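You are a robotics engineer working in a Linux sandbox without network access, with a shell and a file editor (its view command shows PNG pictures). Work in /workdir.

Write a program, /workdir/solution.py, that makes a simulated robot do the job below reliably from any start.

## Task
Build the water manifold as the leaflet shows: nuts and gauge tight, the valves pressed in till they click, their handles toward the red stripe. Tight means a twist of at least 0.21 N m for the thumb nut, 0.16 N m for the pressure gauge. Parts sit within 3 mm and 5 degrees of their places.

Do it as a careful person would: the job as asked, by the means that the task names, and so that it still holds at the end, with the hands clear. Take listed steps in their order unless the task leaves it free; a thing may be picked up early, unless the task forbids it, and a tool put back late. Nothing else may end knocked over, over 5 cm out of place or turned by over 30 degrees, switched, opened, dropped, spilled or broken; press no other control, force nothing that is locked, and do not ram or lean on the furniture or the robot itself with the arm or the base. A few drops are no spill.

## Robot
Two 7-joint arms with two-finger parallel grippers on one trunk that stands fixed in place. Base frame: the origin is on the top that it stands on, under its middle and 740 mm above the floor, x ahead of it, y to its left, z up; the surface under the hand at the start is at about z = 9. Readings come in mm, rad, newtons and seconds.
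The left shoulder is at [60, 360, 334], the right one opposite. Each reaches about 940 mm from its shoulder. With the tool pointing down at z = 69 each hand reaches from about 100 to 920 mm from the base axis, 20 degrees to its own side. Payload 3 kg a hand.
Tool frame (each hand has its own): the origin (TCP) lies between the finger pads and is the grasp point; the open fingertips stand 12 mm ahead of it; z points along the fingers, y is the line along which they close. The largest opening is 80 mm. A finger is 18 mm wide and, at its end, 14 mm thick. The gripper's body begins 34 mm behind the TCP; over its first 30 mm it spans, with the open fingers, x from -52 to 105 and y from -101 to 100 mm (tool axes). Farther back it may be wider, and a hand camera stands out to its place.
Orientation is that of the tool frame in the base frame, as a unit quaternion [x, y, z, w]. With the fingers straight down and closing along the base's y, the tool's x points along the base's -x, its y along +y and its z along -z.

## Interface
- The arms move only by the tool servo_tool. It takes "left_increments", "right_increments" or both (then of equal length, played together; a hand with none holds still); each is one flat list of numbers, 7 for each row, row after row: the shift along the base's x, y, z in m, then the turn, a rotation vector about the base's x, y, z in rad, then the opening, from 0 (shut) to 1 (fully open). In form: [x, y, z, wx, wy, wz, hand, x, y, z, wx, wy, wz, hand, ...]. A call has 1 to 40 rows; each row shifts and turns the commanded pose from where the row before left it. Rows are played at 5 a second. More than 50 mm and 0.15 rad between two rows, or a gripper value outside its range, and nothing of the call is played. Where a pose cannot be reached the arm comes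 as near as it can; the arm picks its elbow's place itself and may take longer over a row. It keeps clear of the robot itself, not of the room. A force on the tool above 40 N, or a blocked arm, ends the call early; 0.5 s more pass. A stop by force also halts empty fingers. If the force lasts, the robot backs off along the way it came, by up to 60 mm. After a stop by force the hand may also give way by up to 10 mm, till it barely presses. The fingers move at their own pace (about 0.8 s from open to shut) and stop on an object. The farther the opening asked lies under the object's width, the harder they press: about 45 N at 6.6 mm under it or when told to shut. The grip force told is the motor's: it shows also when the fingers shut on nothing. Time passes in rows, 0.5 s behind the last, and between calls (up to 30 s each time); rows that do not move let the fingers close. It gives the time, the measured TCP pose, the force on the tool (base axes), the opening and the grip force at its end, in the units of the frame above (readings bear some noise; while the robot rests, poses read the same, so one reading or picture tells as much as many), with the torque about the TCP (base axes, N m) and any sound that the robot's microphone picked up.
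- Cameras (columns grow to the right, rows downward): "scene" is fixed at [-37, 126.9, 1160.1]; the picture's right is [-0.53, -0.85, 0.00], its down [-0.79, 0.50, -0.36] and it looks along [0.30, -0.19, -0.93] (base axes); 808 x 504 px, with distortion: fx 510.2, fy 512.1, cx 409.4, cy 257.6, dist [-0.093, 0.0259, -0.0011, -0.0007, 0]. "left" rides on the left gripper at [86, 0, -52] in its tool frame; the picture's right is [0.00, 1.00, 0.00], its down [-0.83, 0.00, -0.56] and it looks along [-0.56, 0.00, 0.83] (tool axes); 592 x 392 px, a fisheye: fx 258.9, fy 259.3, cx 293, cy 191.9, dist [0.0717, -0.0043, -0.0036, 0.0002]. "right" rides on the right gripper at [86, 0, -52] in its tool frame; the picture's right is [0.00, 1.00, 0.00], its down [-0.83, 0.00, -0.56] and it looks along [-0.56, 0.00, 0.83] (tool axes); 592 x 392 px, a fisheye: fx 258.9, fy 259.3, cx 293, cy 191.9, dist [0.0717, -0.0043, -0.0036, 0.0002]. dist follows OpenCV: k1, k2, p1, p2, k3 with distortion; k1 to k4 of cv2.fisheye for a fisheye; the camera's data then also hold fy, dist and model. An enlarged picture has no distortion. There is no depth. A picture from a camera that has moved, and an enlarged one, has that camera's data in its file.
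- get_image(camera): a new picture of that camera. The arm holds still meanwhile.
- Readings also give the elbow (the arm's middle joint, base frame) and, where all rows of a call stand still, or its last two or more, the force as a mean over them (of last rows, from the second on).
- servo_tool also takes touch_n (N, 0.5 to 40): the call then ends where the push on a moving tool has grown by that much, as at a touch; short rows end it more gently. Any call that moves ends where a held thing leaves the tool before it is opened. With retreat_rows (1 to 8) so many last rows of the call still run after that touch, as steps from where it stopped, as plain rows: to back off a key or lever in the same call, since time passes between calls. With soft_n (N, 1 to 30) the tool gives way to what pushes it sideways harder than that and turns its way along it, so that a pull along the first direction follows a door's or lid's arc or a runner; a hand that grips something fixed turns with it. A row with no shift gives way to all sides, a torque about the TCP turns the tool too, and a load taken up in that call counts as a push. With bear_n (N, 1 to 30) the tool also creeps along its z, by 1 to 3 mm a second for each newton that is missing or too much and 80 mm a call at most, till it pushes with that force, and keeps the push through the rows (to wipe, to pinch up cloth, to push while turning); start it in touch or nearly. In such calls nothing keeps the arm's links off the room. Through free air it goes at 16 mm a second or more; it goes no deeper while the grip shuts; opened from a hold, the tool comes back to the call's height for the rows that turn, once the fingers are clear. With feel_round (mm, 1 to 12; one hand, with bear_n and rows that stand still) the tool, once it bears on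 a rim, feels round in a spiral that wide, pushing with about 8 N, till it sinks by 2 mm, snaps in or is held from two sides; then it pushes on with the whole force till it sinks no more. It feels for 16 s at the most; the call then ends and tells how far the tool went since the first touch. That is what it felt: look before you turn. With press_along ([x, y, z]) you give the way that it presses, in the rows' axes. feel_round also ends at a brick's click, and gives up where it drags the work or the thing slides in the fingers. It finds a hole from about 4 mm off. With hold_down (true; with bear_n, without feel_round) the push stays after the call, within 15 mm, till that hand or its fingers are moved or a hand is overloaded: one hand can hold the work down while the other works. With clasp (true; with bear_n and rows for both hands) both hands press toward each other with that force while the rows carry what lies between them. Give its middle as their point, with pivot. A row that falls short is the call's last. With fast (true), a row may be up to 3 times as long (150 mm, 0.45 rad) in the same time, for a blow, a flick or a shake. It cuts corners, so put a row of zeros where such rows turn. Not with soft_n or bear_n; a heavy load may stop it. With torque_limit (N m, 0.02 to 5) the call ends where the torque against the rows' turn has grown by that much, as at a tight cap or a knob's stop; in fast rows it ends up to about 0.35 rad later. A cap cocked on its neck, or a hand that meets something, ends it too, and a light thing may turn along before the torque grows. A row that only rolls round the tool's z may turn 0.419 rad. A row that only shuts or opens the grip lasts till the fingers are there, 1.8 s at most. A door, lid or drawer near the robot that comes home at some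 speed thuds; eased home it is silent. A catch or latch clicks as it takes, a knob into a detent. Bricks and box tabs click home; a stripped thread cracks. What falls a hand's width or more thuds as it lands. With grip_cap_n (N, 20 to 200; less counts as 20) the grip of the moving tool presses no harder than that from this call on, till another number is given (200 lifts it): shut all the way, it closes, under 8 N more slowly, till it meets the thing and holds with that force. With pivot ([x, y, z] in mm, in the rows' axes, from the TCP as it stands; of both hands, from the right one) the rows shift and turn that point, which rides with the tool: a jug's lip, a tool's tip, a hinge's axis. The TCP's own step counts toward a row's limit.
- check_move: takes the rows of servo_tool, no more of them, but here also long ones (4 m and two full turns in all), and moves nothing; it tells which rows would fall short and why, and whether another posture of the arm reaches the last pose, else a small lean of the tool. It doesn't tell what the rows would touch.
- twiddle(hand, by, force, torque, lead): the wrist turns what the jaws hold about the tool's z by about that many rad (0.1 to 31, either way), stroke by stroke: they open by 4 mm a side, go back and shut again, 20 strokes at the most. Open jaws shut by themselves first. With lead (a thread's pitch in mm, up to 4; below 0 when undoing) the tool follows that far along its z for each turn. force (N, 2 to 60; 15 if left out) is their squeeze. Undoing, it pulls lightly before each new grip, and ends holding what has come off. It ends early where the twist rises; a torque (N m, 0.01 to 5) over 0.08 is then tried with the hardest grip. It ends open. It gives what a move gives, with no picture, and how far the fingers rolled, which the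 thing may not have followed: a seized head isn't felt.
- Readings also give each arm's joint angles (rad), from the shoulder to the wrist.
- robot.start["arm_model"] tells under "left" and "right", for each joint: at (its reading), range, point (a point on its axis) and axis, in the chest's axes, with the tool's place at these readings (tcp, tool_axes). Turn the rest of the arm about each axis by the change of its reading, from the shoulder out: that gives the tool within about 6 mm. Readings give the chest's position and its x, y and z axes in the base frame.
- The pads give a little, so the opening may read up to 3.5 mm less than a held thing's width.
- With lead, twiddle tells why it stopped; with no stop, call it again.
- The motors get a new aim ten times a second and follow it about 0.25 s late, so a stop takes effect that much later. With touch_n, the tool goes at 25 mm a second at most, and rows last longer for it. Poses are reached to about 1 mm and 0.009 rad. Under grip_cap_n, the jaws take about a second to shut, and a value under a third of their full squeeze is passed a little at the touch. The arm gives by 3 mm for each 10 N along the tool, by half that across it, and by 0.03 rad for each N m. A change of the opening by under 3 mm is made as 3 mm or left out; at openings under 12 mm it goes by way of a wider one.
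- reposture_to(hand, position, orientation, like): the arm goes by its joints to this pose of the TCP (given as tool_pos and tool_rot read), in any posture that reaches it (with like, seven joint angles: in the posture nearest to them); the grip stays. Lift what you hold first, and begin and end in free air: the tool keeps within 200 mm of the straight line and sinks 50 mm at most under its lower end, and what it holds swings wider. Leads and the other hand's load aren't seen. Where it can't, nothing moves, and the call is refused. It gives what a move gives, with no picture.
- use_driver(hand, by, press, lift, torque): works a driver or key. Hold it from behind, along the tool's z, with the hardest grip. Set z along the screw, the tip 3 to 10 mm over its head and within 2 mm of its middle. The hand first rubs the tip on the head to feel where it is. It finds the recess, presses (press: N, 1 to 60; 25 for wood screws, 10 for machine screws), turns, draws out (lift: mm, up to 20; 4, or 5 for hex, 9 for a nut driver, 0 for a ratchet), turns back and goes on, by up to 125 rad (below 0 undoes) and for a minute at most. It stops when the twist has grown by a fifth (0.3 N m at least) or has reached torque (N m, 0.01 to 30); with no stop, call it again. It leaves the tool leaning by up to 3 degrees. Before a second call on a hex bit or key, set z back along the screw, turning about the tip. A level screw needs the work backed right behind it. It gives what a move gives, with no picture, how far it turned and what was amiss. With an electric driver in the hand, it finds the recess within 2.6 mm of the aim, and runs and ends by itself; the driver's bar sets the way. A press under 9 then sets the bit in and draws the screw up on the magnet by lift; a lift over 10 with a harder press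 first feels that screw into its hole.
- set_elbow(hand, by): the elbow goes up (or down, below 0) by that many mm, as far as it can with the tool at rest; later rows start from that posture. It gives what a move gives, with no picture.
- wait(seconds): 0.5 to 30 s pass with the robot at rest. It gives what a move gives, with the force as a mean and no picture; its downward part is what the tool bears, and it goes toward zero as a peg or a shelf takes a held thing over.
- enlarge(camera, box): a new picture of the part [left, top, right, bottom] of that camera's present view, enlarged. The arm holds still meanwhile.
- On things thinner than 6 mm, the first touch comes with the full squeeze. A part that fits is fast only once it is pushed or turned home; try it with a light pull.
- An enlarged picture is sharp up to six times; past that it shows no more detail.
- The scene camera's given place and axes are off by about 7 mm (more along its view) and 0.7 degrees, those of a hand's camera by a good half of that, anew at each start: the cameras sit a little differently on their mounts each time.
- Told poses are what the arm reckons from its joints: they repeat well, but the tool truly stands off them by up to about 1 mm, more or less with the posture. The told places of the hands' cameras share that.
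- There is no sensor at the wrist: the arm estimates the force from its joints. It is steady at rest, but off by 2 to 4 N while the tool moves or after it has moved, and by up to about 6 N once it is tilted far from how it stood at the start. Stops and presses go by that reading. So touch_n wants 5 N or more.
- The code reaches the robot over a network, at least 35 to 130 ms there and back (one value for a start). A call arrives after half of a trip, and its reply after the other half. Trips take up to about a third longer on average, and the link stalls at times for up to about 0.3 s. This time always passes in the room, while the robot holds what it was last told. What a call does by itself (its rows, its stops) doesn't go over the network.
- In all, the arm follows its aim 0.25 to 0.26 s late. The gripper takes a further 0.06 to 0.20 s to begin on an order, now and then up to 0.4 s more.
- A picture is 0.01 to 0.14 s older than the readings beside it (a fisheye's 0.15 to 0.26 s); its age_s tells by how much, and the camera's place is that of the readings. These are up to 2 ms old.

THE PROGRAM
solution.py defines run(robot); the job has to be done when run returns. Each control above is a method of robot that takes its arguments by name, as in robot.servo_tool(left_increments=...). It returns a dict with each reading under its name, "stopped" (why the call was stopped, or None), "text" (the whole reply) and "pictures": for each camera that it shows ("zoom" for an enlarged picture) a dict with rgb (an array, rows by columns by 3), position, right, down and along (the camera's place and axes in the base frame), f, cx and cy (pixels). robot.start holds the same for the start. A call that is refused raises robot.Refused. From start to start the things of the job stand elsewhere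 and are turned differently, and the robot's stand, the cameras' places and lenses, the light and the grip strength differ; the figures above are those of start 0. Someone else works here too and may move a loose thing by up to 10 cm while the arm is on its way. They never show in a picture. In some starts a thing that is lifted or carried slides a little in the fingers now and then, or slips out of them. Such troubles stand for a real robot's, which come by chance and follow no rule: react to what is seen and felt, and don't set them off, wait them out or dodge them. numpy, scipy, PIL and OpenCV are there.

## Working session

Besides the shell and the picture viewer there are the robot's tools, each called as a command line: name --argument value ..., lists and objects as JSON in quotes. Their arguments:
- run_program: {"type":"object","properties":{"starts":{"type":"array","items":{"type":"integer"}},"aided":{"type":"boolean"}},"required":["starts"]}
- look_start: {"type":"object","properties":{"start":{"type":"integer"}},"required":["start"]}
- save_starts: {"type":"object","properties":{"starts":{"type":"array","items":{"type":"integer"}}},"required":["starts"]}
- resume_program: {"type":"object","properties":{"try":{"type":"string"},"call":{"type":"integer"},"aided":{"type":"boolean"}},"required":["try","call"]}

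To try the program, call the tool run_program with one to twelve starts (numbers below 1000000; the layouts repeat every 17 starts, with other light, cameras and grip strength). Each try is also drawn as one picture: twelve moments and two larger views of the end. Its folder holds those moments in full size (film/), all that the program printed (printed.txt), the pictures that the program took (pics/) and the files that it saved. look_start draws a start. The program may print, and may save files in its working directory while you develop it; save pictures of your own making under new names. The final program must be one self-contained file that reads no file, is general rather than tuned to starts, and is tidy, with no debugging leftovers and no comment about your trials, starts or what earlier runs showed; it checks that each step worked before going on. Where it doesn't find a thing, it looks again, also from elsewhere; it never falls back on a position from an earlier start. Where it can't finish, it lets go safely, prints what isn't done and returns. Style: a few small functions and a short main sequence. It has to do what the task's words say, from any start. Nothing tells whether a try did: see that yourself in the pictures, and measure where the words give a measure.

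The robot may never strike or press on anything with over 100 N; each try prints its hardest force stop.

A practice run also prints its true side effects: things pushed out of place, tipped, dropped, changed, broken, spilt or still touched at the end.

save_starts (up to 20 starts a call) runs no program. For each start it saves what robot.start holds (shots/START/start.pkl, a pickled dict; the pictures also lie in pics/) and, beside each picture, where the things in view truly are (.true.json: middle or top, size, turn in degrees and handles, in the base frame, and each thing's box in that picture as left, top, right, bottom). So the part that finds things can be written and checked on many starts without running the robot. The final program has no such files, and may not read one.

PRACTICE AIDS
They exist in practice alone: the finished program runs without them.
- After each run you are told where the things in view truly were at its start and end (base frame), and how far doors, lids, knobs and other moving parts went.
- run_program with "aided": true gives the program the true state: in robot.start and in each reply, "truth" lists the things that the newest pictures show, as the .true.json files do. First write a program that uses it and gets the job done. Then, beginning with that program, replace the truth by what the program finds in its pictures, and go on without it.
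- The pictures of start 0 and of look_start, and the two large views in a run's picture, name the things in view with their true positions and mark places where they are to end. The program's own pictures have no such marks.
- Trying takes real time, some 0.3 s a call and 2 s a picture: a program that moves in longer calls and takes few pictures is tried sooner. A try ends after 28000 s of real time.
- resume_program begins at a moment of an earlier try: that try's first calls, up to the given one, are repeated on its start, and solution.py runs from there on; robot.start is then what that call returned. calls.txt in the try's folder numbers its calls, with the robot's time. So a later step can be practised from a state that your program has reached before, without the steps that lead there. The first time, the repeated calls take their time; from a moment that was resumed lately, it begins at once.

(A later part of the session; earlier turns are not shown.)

```bash
cd /workdir && wc -l src/*.py && ls runs | tail -14 && cat lg.sh
```

```text
  106 src/arm.py
  163 src/find.py
  118 src/geom.py
   98 src/kin.py
  195 src/main.py
  164 src/move.py
  179 src/plan.py
  148 src/see.py
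   81 src/shapes.py
  106 src/view.py
  231 src/work.py
 1589 total
026_start47
026_start50
027_start51
027_start52
027_start55
027_start57
027_start59
027_start60
027_start62
027_start63
027_start64
027_start65
027_start66
027_start67
#!/bin/bash
# lg.sh start [all]
d=$(ls -d /workdir/runs/${R:-*}_start$1 | tail -1); echo $d
if [ "$2" = all ]; then cat $d/log.txt; else grep -v " repost  .*gap [0-9.]* $\| get_im \| enlarg \|servo_ .*gap [0-9.]* $" $d/log.txt; fi | sed 's/the force on the tool changed by.*/TOUCH/; s/  */ /g' | cut -c1-${W:-220}
```

```bash
cd /workdir && cat src/arm.py src/move.py
```

```text
# ---------------------------------------------------------------- the arms

LINK_RADIUS, ARMS_APART, BERTH, SWAY = 68, 200, 25, 0.5
BALL = [Solid(None, LINK_RADIUS * 1.12 * unit(np.array(list(itertools.product((-1, 0, 1), repeat=3)))))]


class Trouble(Exception):
    """A step did not work."""


class Arm:
    """One arm with its gripper and its camera."""

    def __init__(self, robot, readings, name):
        self.robot, self.readings, self.name = robot, readings, name
        chest = pose(readings["chest position"], np.array(readings["chest axes"]).T)
        self.chain = Chain(readings["arm_model"][name], chest)
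        self.foot = (FOOT, shift(*self.chain.point[0, :2]))
        self.lens = View(readings["pictures"][name])
        self.camera = inv(self.T) @ self.lens.told
        self.mount = np.eye(4)
        self.opening = self.gap
        self.load, self.hold, self.width, self.sure = None, None, 0, False

    def read(self, what):
        return np.array(self.readings[f"{self.name}_{what}"], float)

    @property
    def T(self):
        return pose(self.read("tool_pos"), Rotation.from_quat(self.read("tool_rot")).as_matrix())

    @property
    def q(self):
        return self.read("joint angles")

    @property
    def gap(self):
        return float(self.read("finger_gap"))

    def shape(self, sway=0.0):
        """The hand and what it holds, which may tip by so much between the fingers, in the tool frame."""
        load = [Solid(None, np.vstack([apply(spin(Y, tip) @ inv(self.hold), self.load.kind.corners) for tip in (-sway, 0, sway)]))
                ] if self.load else []
        return hand_shape(round(self.gap)) + load

    def body(self, q):
        """The whole arm in a posture, as things."""
        return [(self.shape(), self.chain.tools(q[None])[0])] + [(BALL, pose(p)) for p in self.chain.links(q[None])[0]]

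    def call(self, control, **arguments):
        try:
            reply = getattr(self.robot, control)(**arguments)
        except self.robot.Refused as refusal:
            raise Trouble(f"{control} was refused: {refusal}") from None
        self.readings.update(reply)
        if self.load and (sounds := re.findall("heard: (snap|click|pop)", reply["text"])):
            self.load.clicked = sounds[-1] != "pop"
        return reply

    def play(self, step, turn, count, **guards):
        row = [*np.divide(step, 1000), *turn, min(self.opening / 80, 1)]
        return self.call("servo_tool", **{f"{self.name}_increments": [float(v) for v in row] * count}, **guards)

    def rest(self, seconds=0.5):
        return self.call("wait", seconds=seconds)

    def grip(self, opening):
        self.opening = opening
        return self.play((0, 0, 0), (0, 0, 0), 3)

    def slide(self, goal, pace=5.0, **guards):
        """Move the tool straight to a pose, pace mm a row; the reply tells of a stop."""
        step, turn = (goal - self.T)[:3, 3], rotvec(goal @ inv(self.T))
        count = int(min(40, max(norm(step) / pace, norm(turn) * 100 / pace) + 1))
        return self.play(step / count, turn / count, count, **guards)

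    def swing(self, q):
        """Move by the joints to the posture q; with a load, in halves where the whole way is refused."""
        goal = self.chain.tools(q[None])[0]
        try:
            reply = self.call("reposture_to", hand=self.name, position=goal[:3, 3].tolist(), like=q.tolist(),
                              orientation=Rotation.from_matrix(goal[:3, :3]).as_quat().tolist())
        except Trouble:
            if self.load and np.abs(q - self.q).max() > 0.3:
                self.swing((self.q + q) / 2)
                return self.swing(q)
            self.chain.shunned.append(q)
            raise
        if reply["stopped"]:
            self.sure = False
            self.slide(shift(z=50) @ self.T, touch_n=12)
        if reply["stopped"] or apart(self.T, goal)[0] > 8:
            raise Trouble(f"the {self.name} arm stopped on its way: {reply['stopped']}")

    def picture(self, points=None):
        """A picture from the hand, enlarged on the points if some are given."""
        if points is None:
            return View(self.call("get_image", camera=self.name)["pictures"][self.name], self.mount)
        pixels = self.lens.project(points, self.T @ self.camera @ self.mount)
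        size = np.array(self.lens.rgb.shape[1::-1])
        middle = np.clip((pixels.min(0) + pixels.max(0)) / 2, 30, size - 30)
        half = np.clip(np.ptp(pixels, axis=0) / 2 + 12, 45, 170)
        frame = np.concatenate([np.maximum(middle - half, 0), np.minimum(middle + half, size)])
        return View(self.call("enlarge", camera=self.name, box=[int(v) for v in frame])["pictures"]["zoom"], self.mount)


# ---------------------------------------------------------------- free moves

DOWN = spin(Y, np.pi)


class Cell:
    """The arms and what is known of the room."""

    def __init__(self, robot):
        readings = dict(robot.start)
        self.arms = [Arm(robot, readings, name) for name in ("left", "right")]
        self.fixtures = [(TABLE, np.eye(4)), (POLE, np.eye(4))]
        self.unseen = [([box(None, (100, 900), (-900, 1100), (0, 130)), box(None, (560, 900), (-900, 1100), (0, 255))],
                        np.eye(4)), (WALLS, shift(280, min(290, self.arms[1].T[1, 3] + 670)))]
        self.parts = []
        self.plate = None
        self.rng = np.random.default_rng(0)

    def other(self, arm):
        return self.arms[arm is self.arms[0]]

    def things(self, without=None):
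        """All that stands still."""
        held = [arm.load for arm in self.arms]
        return (self.fixtures + [arm.foot for arm in self.arms]
                + [(p.kind.shape, p.T) for p in self.parts if p.T is not None and p not in [without, *held]])

    def look(self, arm, points=None):
        """A picture from a hand that knows where the robot itself is in it."""
        view = arm.picture(points)
        view.arm, view.tool, other = arm, view.told @ inv(arm.camera), self.other(arm)
        view.robot = ([(hand_shape(round(arm.gap))[:3], view.tool), (hand_shape(round(other.gap)), other.T)]
                      + arm.body(arm.q)[1:8] + other.body(other.q)[1:])
        return view

    def room(self, arm, q, shape=None, without=None):
        """How much room the hand, its load and the links have in each posture, wherever the other arm is."""
        other, shape, things = self.other(arm), shape or arm.shape(SWAY), self.things(without) + self.unseen
        tools, links = arm.chain.tools(q), arm.chain.links(q)
        own = [(BALL, pose(arm.chain.point[1]))] + [(BALL, shifts(links[:, k])) for k in (2, 3, 4, 5)]
        return np.min([gaps(shape, tools, things + own, 100),
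                       gaps(shape, tools, [other.foot, (BALL, pose(other.chain.point[1]))], 100) - 12,
                       arms_room(links, other.chain.point[1]),
                       links_room(links[:, 2:], [thing for thing in things if thing is not arm.foot])], 0)

    def between(self, arm, q, theirs):
        """The room between an arm in each posture and the other arm in the posture theirs."""
        hand, *balls = self.other(arm).body(theirs)
        shape, tools, links = arm.shape(), arm.chain.tools(q), arm.chain.links(q)
        return np.min([gaps(shape, tools, [hand], 100), gaps(shape, tools, balls, 100) - 12, links_room(links, [hand]) - 12,
                       *(arms_room(links, T[:3, 3]) for _, T in balls[:9])], 0)

    def room_now(self, arm, q):
        return np.minimum(self.room(arm, q), self.between(arm, q, self.other(arm).q))


def arms_room(links, point):
    """The room between links and a point of the other arm; it counts threefold, as the robot's own margin is in it."""
    return 3 * (norm(links[:, :9] - point, axis=2).min(1) - ARMS_APART)


def links_room(links, things):
    return np.min([solid.height(apply(inv(T), links)).max(2).min(1) for solids, T in things for solid in solids], 0) - LINK_RADIUS


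def grow_way(cell, arm, ends, free):
    """Postures in short free steps from one end to the other: two trees grow toward each other till they meet."""
    trees, stride = [[[end]] for end in ends], np.array([.05, .05, .05, .05, .1, .1, .12])
    for turn in range(80):
        mine, theirs = trees[turn % 2], trees[1 - turn % 2]
        tips, others = np.array([way[-1] for way in mine]), np.array([way[-1] for way in theirs])
        closest = np.argsort(norm((others[:, None] - tips) / stride, axis=2).min(1))[:3]
        aims = ends[0] + cell.rng.random((24, 1)) * (ends[1] - ends[0]) + cell.rng.normal(size=(24, 7)) * (0.4 + turn / 60)
        aims = np.vstack([others[closest], others[-4:], aims.clip(arm.chain.low, arm.chain.high)])
        nearest = norm((aims[:, None] - tips) / stride, axis=2).argmin(1)
        shares = np.arange(1, 13)[:, None] / np.abs((aims - tips[nearest]) / stride).max(1).clip(1)
        lines = tips[nearest] + shares.clip(0, 1)[..., None] * (aims - tips[nearest])
        for k, count in enumerate(free(lines.reshape(-1, 7)).reshape(12, -1).cumprod(0).sum(0)):
            if count and k < len(closest) and shares[count - 1, k] >= 1:
                return (mine[nearest[k]] + theirs[closest[k]][::-1])[::1 - 2 * (turn % 2)]
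            if count:
                mine.append(mine[nearest[k]] + [lines[count - 1, k]])
    arm.chain.shunned.append(ends[1])
    raise Trouble(f"the {arm.name} arm has no free way")


def swing_to(cell, arm, goal):
    """Bring an arm to a posture by straight moves of its joints that touch nothing."""
    def free(q):
        away = np.abs(q[:, None] - ends)[..., :4].max(2)
        return ((cell.room_now(arm, q) > (rooms - 3 + 50 * away).min(1).clip(None, BERTH))
                & (arm.chain.tools(q)[:, 2, 3] > lowest - 20) & ~(arm.chain.barred(q) & (away[:, 0] > 0.25)))

    def straight(a, b):
        q = np.linspace(a, b, int(np.abs(b - a).max() / 0.04) + 3)
        places = arm.chain.tools(q)[:, :3, 3]
        return (places[:, 2].min() > places[[0, -1], 2].min() - 35
                and norm(places - np.linspace(*places[[0, -1]], len(q)), axis=1).max() < (50 if arm.load else 170)
                and free(q).all())

    ends = np.array([arm.q, goal])
    rooms, lowest = cell.room_now(arm, ends), arm.chain.tools(ends)[:, 2, 3].min()
    if rooms[1] < 1 or arm.chain.barred(goal):
        raise Trouble(f"the {arm.name} arm has no room there")
    way = list(ends) if straight(*ends) else grow_way(cell, arm, ends, free)
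    while len(way) > 1:
        way = way[next((k for k in range(len(way) - 1, 1, -1) if straight(way[0], way[k])), 1):]
        arm.swing(way[0])


def first_that_works(action, options):
    """Carry out the action with the first of the options with which it works; that option."""
    for option in options:
        with contextlib.suppress(Trouble):
            action(*option)
            return option
    raise Trouble("no way was found")


def park(cell, arm, theirs):
    """Fold an arm up, out of the way of the postures that the other is going to pass."""
    folds = (-0.5, 0, 2.4), (-0.9, 0, 2.4), (-0.8, 0, 2.0), (0, 1.2, 1.8), (0, -1.2, 1.8)
    q = np.array([[a, lean, twist, bend, 0, np.pi - lean - bend, roll] for a in np.radians(np.arange(-90, 91, 10))
                  for lean, twist, bend in folds for roll in (-1.5, 0) if abs(a + twist) < 1.6])
    q = q[cell.room_now(arm, q) > 10]
    rooms = np.array([cell.between(arm, q, posture) for posture in theirs])
    aside = norm(arm.chain.tools(q)[:, None, :2, 3] - cell.other(arm).chain.links(theirs[-1][None])[..., :2], axis=2).min(1)
    cost = np.abs(q - arm.q).sum(1) + 100 / rooms.clip(10).min(0) + 300 / rooms[-1].clip(1) + (350 - aside).clip(0) / 70
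    first_that_works(swing_to, [(cell, arm, posture) for posture in q[np.argsort(cost)[:4]]])


def travel(cell, arm, q):
    """Bring an arm to a posture through free air; the other arm makes way."""
    other, swept = cell.other(arm), np.linspace(arm.q, q, 6)[1:]
    if (cell.between(arm, swept, other.q) < [35, 35, 35, 35, 70]).any():
        with contextlib.suppress(Trouble):
            park(cell, other, swept)
    swing_to(cell, arm, q)


def viewpoints(cell, arm, target, distance, leans):
    """Tool poses and postures that look at a point, the direction of each look, and its cost."""
    sight = apply(arm.camera, [0, -0.12 * distance, distance])
    tools = np.array([pose(target) @ spin(Z, yaw) @ spin(Y, 0.48 - lean) @ DOWN @ pose(-sight)
                      for lean in leans for yaw in np.radians(np.arange(0, 360, 30) + cell.rng.uniform(0, 30))])
    q, strain = arm.chain.solve(tools)
    ways = unit((tools @ arm.camera)[:, :3, 3] - target)
    hidden = first_hit(cell.things(), target + 50 * ways, ways)[0] < distance
    cost = strain + 0.3 * np.abs(q - arm.q).max(1) + 10 * hidden + np.where(cell.room(arm, q) < BERTH, np.inf, 0)
    return tools, q, ways, cost


def go_look(cell, arms, target, distance, leans, extra=lambda tools, ways: 0):
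    """Bring the best placed of the arms to where its camera looks at a point; that arm."""
    options = []
    for arm, farther in itertools.product(arms, (0, 130)):
        tools, q, ways, cost = viewpoints(cell, arm, np.array(target, float), distance + farther, leans)
        options += zip(cost + extra(tools, ways) + farther / 20, itertools.repeat(arm), q)
    options.sort(key=lambda option: option[0])
    _, arm, _ = first_that_works(travel, [(cell, arm, q) for cost, arm, q in options[:8] if cost < 40])
    arm.rest()
    return arm
```

```bash
cd /workdir && cat src/plan.py src/kin.py
```

```text
# ---------------------------------------------------------------- the parts and how they can be held

SPARE, TIGHT, BACK = 12, 6, 60


def pinches(point, closing, width, cost, depths=(0, 4, 8)):
    """Grasps across a thing from all sides: the tool's pose in the thing's frame, the width and the cost."""
    first = -Z if abs(closing[2]) < 0.5 else X
    for y, angle, depth in itertools.product((closing, -closing), np.radians(np.arange(0, 360, 15)), depths):
        z = apply(spin(y, angle), first)
        yield pose(point - depth * z, np.array([np.cross(y, z), y, z]).T), width, cost + depth ** 2 / 50


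def round_pinches(point, width, cost, depths=(0, 4, 8), step=30):
    for angle in np.radians(np.arange(0, 180, step)):
        yield from pinches(point, apply(spin(Z, angle), X), width, cost, depths)


class Kind(Looks):
    """A kind of part: how it looks, lies, is held and goes in."""

    def __init__(self, name, shape, step, ups, turns, grasps, lean):
        super().__init__(shape, step)
        self.name, self.ups, self.lean = name, ups, lean
        self.hover = shift(z=35 + 0.6 * self.radius)
        self.turns = np.array([spin(Z, 2 * np.pi * k / turns) for k in range(turns)])
        self.grasps, self.widths, self.costs = (np.array(column) for column in zip(*grasps))
        itself = [(shape, np.eye(4))]
        fits = (self.room_for(2, np.eye(4), itself) > 0) & (gaps(LENS, self.grasps, itself) > 0)
        self.grasps, self.widths, self.costs = self.grasps[fits], self.widths[fits], self.costs[fits]

    def room_for(self, spare, T, things):
        """The room that a hand, opened by so much more than needed, has at each grasp of a part at T."""
        room = np.zeros(len(self.grasps))
        for width in set(self.widths):
            room[self.widths == width] = gaps(hand_shape(min(80, int(width) + spare), BACK), T @ self.grasps[self.widths == width], things, 12)
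        return room

    def beside(self, hold, width):
        """The added cost of each grasp while the other hand has this hold."""
        room = self.room_for(SPARE, np.eye(4), [(hand_shape(width + SPARE, BACK), hold)])
        return np.where(room > 3, (12 - room) / 4, np.inf)

    @functools.cache
    def beside_grasp(self, k):
        return self.beside(self.grasps[k], int(self.widths[k]))


def bar_kind(colour):
    grasps = [grasp for y in (8, -20, 36, -50, 66) for grasp in pinches((0, y, 20), X, 29, abs(y - 8) / 12, (0, 6, 11))]
    grasps += [*pinches((0, 8, 15), Z, 30, 1, (2,)), *pinches((0, -52, 15), Z, 30, 5, (2,))]
    grasps += [grasp for y in PORTS[1:] for grasp in round_pinches((0, y, 42.5), 28, 4, (0,))]
    return Kind(f"{colour} bar", bar_shape(colour), 8, [Z, X, -X], 1, grasps, 0.8)


def valve_kind(colour):
    grasps = [*round_pinches(Z * 4.5, 15, 0.5, step=15), *round_pinches(Z * 62, 22, 4, step=15), *pinches(Z * 33.4, Z, 67, 2),
              *pinches(Z * 44, Y, 23, 0), *pinches((6, 0, 44), X, 35, 1), *pinches((6, 0, 30), X, 35, 1)]
    grasps += [grasp for x in (-6, 6) for grasp in pinches((x, 0, 33.4), Z, 67, 3.5, (4, 8))]
    return Kind(f"{colour} valve", valve_shape(colour), 3.5, [Y, -Y, X, Z, -Z], 1, grasps, 0.28)


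@functools.cache
def kinds():
    strap = [grasp for x in (0, -25, 25, -50, 50) for grasp in pinches((x, 0, 13), Y, 24, abs(x) / 40, (2, 5, 8))]
    strap += [grasp for x in (0, -42, 42) for grasp in pinches((x, 0, 13), Z, 8, 1, (2,))]
    gauge = [*round_pinches(Z * 31, 50, 0, (0, 4, 12)), *round_pinches(Z * 8, 19, 1, (0, 4)), *pinches(Z * 21, Z, 42, 3, (0,))]
    nut = [*round_pinches(Z * 13, 31, 0, (2.5, 8)), *round_pinches(Z * -2, 17, 2, (0,))]
    return {kind.name: kind for kind in [
        bar_kind("red"), bar_kind("blue"), valve_kind("red"), valve_kind("blue"),
        Kind("gauge", GAUGE, 4, [Z, -Z, X + Z], 12, gauge, 0.1), Kind("strap", STRAP, 4.5, [Z, -Z, Y], 2, strap, 0.8),
        Kind("nut", NUT, 3, [Z, -Z, X], 12, nut, 0.1)]}


class Part:
    def __init__(self, kind, T=None):
        self.kind, self.T, self.step, self.missed = kind, T, None, []
        self.clicked = self.fast = False
        self.tries = self.doubts = 0

    @property
    def middle(self):
        return apply(self.T, self.kind.centre)


# ---------------------------------------------------------------- choosing grasps

HANDOVER = 4


def reach_costs(cell, arm, tools, aside, without=None):
    """Postures for tool poses shifted aside, and the cost of reaching both those and the poses themselves."""
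    if not len(tools):
        return np.zeros((0, 7)), np.zeros(0)
    q_aside, cost = arm.chain.solve(aside)
    q, reached = arm.chain.follow(tools, q_aside, 16)
    wrist = hand_shape(40)[-1:]
    room = np.minimum(cell.room(arm, q, wrist, without=without), cell.room(arm, q_aside, wrist, without=without))
    room = np.min([room, *(gaps(hand_shape(40), poses, [cell.other(arm).foot]) - 27 for poses in (aside, tools))], 0)
    return q_aside, np.where(reached & (room > 5), (cost + arm.chain.strain(q)) / 2 + 25 / room.clip(5), np.inf)


def placings(cell, arm, kind, goals, holds, widths):
    """For each hold the cost of putting the part at its best goal, which goal that is, and the posture above it."""
    tools = goals[None] @ holds[:, None]
    room = np.array([gaps(hand_shape(int(width) + TIGHT, BACK), row, cell.things(), 10) if -hold[2, 2] > math.cos(kind.lean)
                     else np.zeros(len(goals)) for row, hold, width in zip(tools, holds, widths)])
    cost, q = np.full(room.shape, np.inf), np.zeros((*room.shape, 7))
    q[room > 0.8], cost[room > 0.8] = reach_costs(cell, arm, tools[room > 0.8], kind.hover @ tools[room > 0.8])
    best = cost.argmin(1)
    return cost.min(1) + 20 * (1 + holds[:, 2, 2]), best, q[np.arange(len(holds)), best]


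def prospects(cell, kind, goals):
    """For each arm what each grasp will cost till the part is at a goal, with one handover at most."""
    direct = {arm: placings(cell, arm, kind, goals, kind.grasps, kind.widths)[0] + kind.costs for arm in cell.arms}
    upright = np.flatnonzero(kind.grasps[:, 2, 2] < -0.99)
    return {arm: np.min([direct[arm]] + [kind.costs + HANDOVER + kind.beside_grasp(int(k)) + direct[cell.other(arm)][k]
                                         for k in upright if direct[cell.other(arm)][k] < np.inf], 0)
            for arm in cell.arms}


def pickings(cell, part, goals):
    """The ways to pick a part up that lead to a goal, best first: arm, grasp, opening and the posture before it."""
    kind, options, later = part.kind, [], prospects(cell, part.kind, goals)
    wide, narrow = (kind.room_for(spare, part.T, cell.things(part)) for spare in (SPARE, TIGHT))
    ks = np.flatnonzero(narrow > 1)
    for arm in cell.arms:
        tools = part.T @ kind.grasps[ks]
        postures, costs = reach_costs(cell, arm, tools, tools @ shift(z=-BACK), part)
        costs += (3 - wide[ks]).clip(0, 5) + 3 * (1 + tools[:, 2, 2]) + cell.rng.random(len(ks)) * 3 * (part.tries - 1)
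        costs += sum(8 * (np.abs(tools - T) / [1, 1, 1, 60] < 0.2).all((1, 2)) for T in part.missed)
        for i in np.argsort(costs + np.minimum(later[arm][ks], 12))[:min(30, np.isfinite(costs).sum())]:
            k = int(ks[i])
            twice = kind.costs[k] + HANDOVER + np.min(kind.beside_grasp(k) + later[cell.other(arm)])
            opening = kind.widths[k] + (SPARE if wide[k] > min(2, narrow[k] - 0.5) else TIGHT)
            options.append((costs[i] + min(later[arm][k], twice), arm, k, opening, postures[i]))
    return [option[1:] for option in sorted(options, key=lambda option: option[0]) if option[0] < 60]


def draggings(cell, part):
    """The ways to slide a part to where more grasps reach it, best first: arm, shift and the posture over the part."""
    kind, things, options = part.kind, cell.things(part), []
    top = apply(part.T, kind.heart) * [1, 1, 0] + Z * apply(part.T, kind.corners)[:, 2].max()
    tools = np.array([pose(top) @ spin(Z, yaw) @ pose(turn=lean) @ DOWN @ shift(z=-12) for yaw in np.radians(np.arange(0, 360, 30))
                      for lean in np.array([0 * X, X, -X, Y, -Y, 2 * Y, -2 * Y]) * 0.3])
    starts = [(arm, *reach_costs(cell, arm, tools, shift(z=BACK) @ tools, part)) for arm in cell.arms]
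    for angle, length in itertools.product(np.radians(np.arange(0, 360, 20)), (40, 90, 180)):
        way = apply(spin(Z, angle), length * X)
        path = shifts(np.linspace(0, way, 10))
        room = gaps(kind.shape, path @ part.T, things[1:])
        if room.min() > min(room[0] - 0.5, 4) and part.middle[0] + way[0] > 110 and abs(part.middle[1] + way[1] - cell.plate.T[1, 3]) < 700:
            gain = np.sqrt((kind.room_for(SPARE, path[-1] @ part.T, things) > 2).mean()) * 60 - length / 40
            clear = gaps(hand_shape(0, BACK), path[:, None] @ tools, things, 10).reshape(10, -1).min(0)
            for arm, postures, costs in starts:
                costs = costs + reach_costs(cell, arm, tools, path[-1] @ tools, part)[1] + 30 * (1 + tools[:, 2, 2])
                costs = np.where(clear > 3, costs - clear / 3 + 3 * cell.rng.random(len(tools)), np.inf)
                options.append((costs.min() - gain, arm, way, postures[costs.argmin()]))
    return [option[1:] for option in sorted(options, key=lambda option: option[0]) if option[0] < 60]


def meeting(cell, giver, grasp):
    """Where the giver should hold its part for the other hand to take a grasp: the cost and both postures."""
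    taker = cell.other(giver)
    poses = np.tile(np.eye(4), (3000, 1, 1))
    poses[:, :3, :3] = Rotation.random(3000, random_state=0).as_matrix()
    poses[:, :3, 3] = cell.rng.uniform((280, -170, 130), (470, 170, 270), (3000, 3)) - poses[:, :3, :3] @ giver.load.kind.centre
    ease = sum(((poses @ hold)[:, :3, 2] * unit(poses[:, :3, 3] - arm.chain.point[0] - 200 * Z)).sum(1)
               for arm, hold in ((giver, giver.hold), (taker, grasp)))
    poses = poses[np.argsort(-ease)[:120]]
    q_giver, cost = giver.chain.solve(poses @ giver.hold)
    q_taker, more = reach_costs(cell, taker, poses @ grasp, poses @ grasp @ shift(z=-BACK))
    room = np.minimum(cell.room(giver, q_giver), gaps(hand_shape(80, BACK), poses @ grasp, cell.things()))
    links = norm(giver.chain.links(q_giver)[:, :9, None] - taker.chain.links(q_taker)[:, None, :9], axis=3).min((1, 2))
    cost = np.where((room > BERTH) & (links > ARMS_APART + 50), cost + more + poses[:, 2, 3] / 100, np.inf)
    k = cost.argmin()
    return cost[k], q_giver[k], q_taker[k]


# ---------------------------------------------------------------- kinematics


class Chain:
    """The joints of one arm."""

    def __init__(self, model, chest):
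        self.at, self.axis = np.array(model["at"]), unit(np.array(model["axis"]) @ chest[:3, :3].T)
        self.point = apply(chest, model["point"])
        self.low, self.high = (np.array(model["range"]) + (0.03, -0.03)).T
        self.tool = chest @ pose(model["tcp"], Rotation.from_matrix(np.array(model["tool_axes"]).T).as_matrix())
        self.rest = np.array([0, 0, 0, 2.1, 0, 1.0, (self.low[6] + self.high[6]) / 2])
        self.shunned = collections.deque(maxlen=10)

    def forward(self, q):
        """Tool poses, joint places and joint axes for rows of joint angles."""
        T = np.tile(np.eye(4), (len(q), 1, 1))
        points, axes = [], []
        for axis, point, angle in zip(self.axis, self.point, (q - self.at).T):
            points.append(T[:, :3, :3] @ point + T[:, :3, 3])
            axes.append(T[:, :3, :3] @ axis)
            step = np.tile(np.eye(4), (len(q), 1, 1))
            step[:, :3, :3] = Rotation.from_rotvec(angle[:, None] * axis).as_matrix()
            step[:, :3, 3] = point - step[:, :3, :3] @ point
            T = T @ step
        return T @ self.tool, np.stack(points, 1), np.stack(axes, 1)

    def follow(self, goals, q, rounds=40):
        """Joint angles near q that reach the goals, and whether they do."""
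        q = np.clip(q, self.low, self.high)
        for k in range(rounds + 1):
            T, points, axes = self.forward(q)
            turn = Rotation.from_matrix(goals[:, :3, :3] @ T[:, :3, :3].swapaxes(1, 2)).as_rotvec()
            error = np.hstack([(goals - T)[:, :3, 3] / 400, turn])
            if k == rounds:
                return q, np.abs(error).max(1) < 0.003
            J = np.concatenate([np.cross(axes, T[:, None, :3, 3] - points) / 400, axes], 2).swapaxes(1, 2)
            room = np.clip(np.stack([q - self.low, self.high - q]) + 0.08, 0, 0.6)
            ease = (k < rounds - 8) * np.clip(
                (self.rest - q) * [.02, 0, .15, 0, .05, 0, .02] + 0.03 * (1 / room[0] - 1 / room[1]), -0.3, 0.3)
            wanted = error[..., None] - J @ ease[..., None]
            move = ease + (J.swapaxes(1, 2) @ np.linalg.solve(J @ J.swapaxes(1, 2) + 1e-3 * np.eye(6), wanted))[..., 0]
            q = np.clip(q + move / np.maximum(1, np.abs(move).max(1, keepdims=True) / 0.4), self.low, self.high)

    def strain(self, q):
        """How awkward a posture is: far from rest, near a limit, or with the elbow or the wrist nearly straight."""
        room = np.minimum(q - self.low, self.high - q)
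        return ((q - self.rest) ** 2 @ [.1, .1, .3, .1, .15, .1, .05] + (np.maximum(0.3 - room, 0) ** 2).sum(-1) * 25
                + np.maximum(1.0 - q[..., 3], 0) ** 2 * 20 + np.maximum(0.3 - q[..., 5], 0) * 8)

    def barred(self, q):
        """Whether the arm cannot swing to a posture: it folds the wrist onto the shoulder, or it has lately not got there."""
        return np.any([q[..., 3] + 0.2 * np.abs(np.sin(q[..., 2])) > 3.0,
                       *(np.abs(q - shunned)[..., :4].max(-1) < 0.1 for shunned in self.shunned)], 0)

    def postures(self, goals):
        """For each goal the postures that reach it, at many rolls of the last joint (nan: none)."""
        (tool,), (points,), (axes,) = self.forward(np.zeros((1, 7)))
        signs, roll = axes.sum(1).round(), np.linspace(self.low[6], self.high[6], 48)
        unroll = np.array([tool[:3, :3] @ apply(spin(-axes[6], angle), np.eye(3)).T for angle in roll])
        R = goals[:, None, :3, :3] @ unroll
        wrist = goals[:, None, :3, 3] + R @ (points[5] - points[6]) + (goals[:, None, :3, :3] @ ((points[6] - tool[:3, 3]) @ tool[:3, :3]))
        x, y, z = np.einsum("nkij,nki->jnk", R, points[1] - wrist)
        upper, lower = (points[[1, 5]] - points[3]) @ [1, 0, 1j]
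        with np.errstate(invalid="ignore"):
            elbow = np.angle(lower / upper) % (2 * np.pi) - np.arccos(
                (abs(upper) ** 2 + abs(lower) ** 2 - x * x - y * y - z * z) / abs(2 * upper * lower))
            back = upper * np.exp(1j * elbow) - lower
            across = np.sqrt(back.real ** 2 - y * y) * np.array([1, -1])[:, None, None]
        twist, tip = np.angle(back.real * (across - 1j * y)), np.angle((x + 1j * z) * (across - 1j * back.imag) / 1j) + np.pi / 2
        forearm = np.nan_to_num(np.stack(np.broadcast_arrays(elbow, twist, tip), -1))
        R = R @ Rotation.from_euler("YZY", forearm.reshape(-1, 3)).inv().as_matrix().reshape(*twist.shape, 3, 3)
        q = [np.stack(np.broadcast_arrays(np.arctan2(s * R[..., 1, 2], s * R[..., 0, 2]), s * np.arccos(R[..., 2, 2].clip(-1, 1)),
                                          np.arctan2(s * R[..., 2, 1], -s * R[..., 2, 0]), elbow, twist, tip, roll * signs[6]), -1)
             for s in (1, -1)]
        return np.concatenate(np.concatenate(q), 1) * signs

    def solve(self, goals):
        """The easiest posture for each goal and its strain (inf: out of reach)."""
        goals = np.array(goals).reshape(-1, 4, 4)
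        q = self.postures(goals)
        strain = np.where(((q >= self.low) & (q <= self.high)).all(2) & ~self.barred(q), self.strain(q), np.inf)
        q, strain = np.nan_to_num(q[np.arange(len(q)), strain.argmin(1)]), strain.min(1)
        eased, reached = self.follow(goals, q, 16)
        better = reached & ~self.barred(eased) & (self.strain(eased) < strain)
        return np.where(better[:, None], eased, q), np.where(better, self.strain(eased), strain)

    def links(self, q):
        """Centres of balls that enclose the arm: two at the shoulder, three to the elbow, four to the wrist, one past it."""
        T, points, axes = self.forward(q)
        shoulder, elbow, wrist = points[:, 1], points[:, 3], points[:, 5]
        return np.stack([shoulder + k * axes[:, 1] for k in (-60, 60)] + [shoulder + (elbow - shoulder) * k for k in (.3, .65, 1)]
                        + [elbow + (wrist - elbow) * k for k in (.25, .5, .75, 1)] + [T[:, :3, 3] - 205 * T[:, :3, 2]], 1)

    def tools(self, q):
        return self.forward(q)[0]
```

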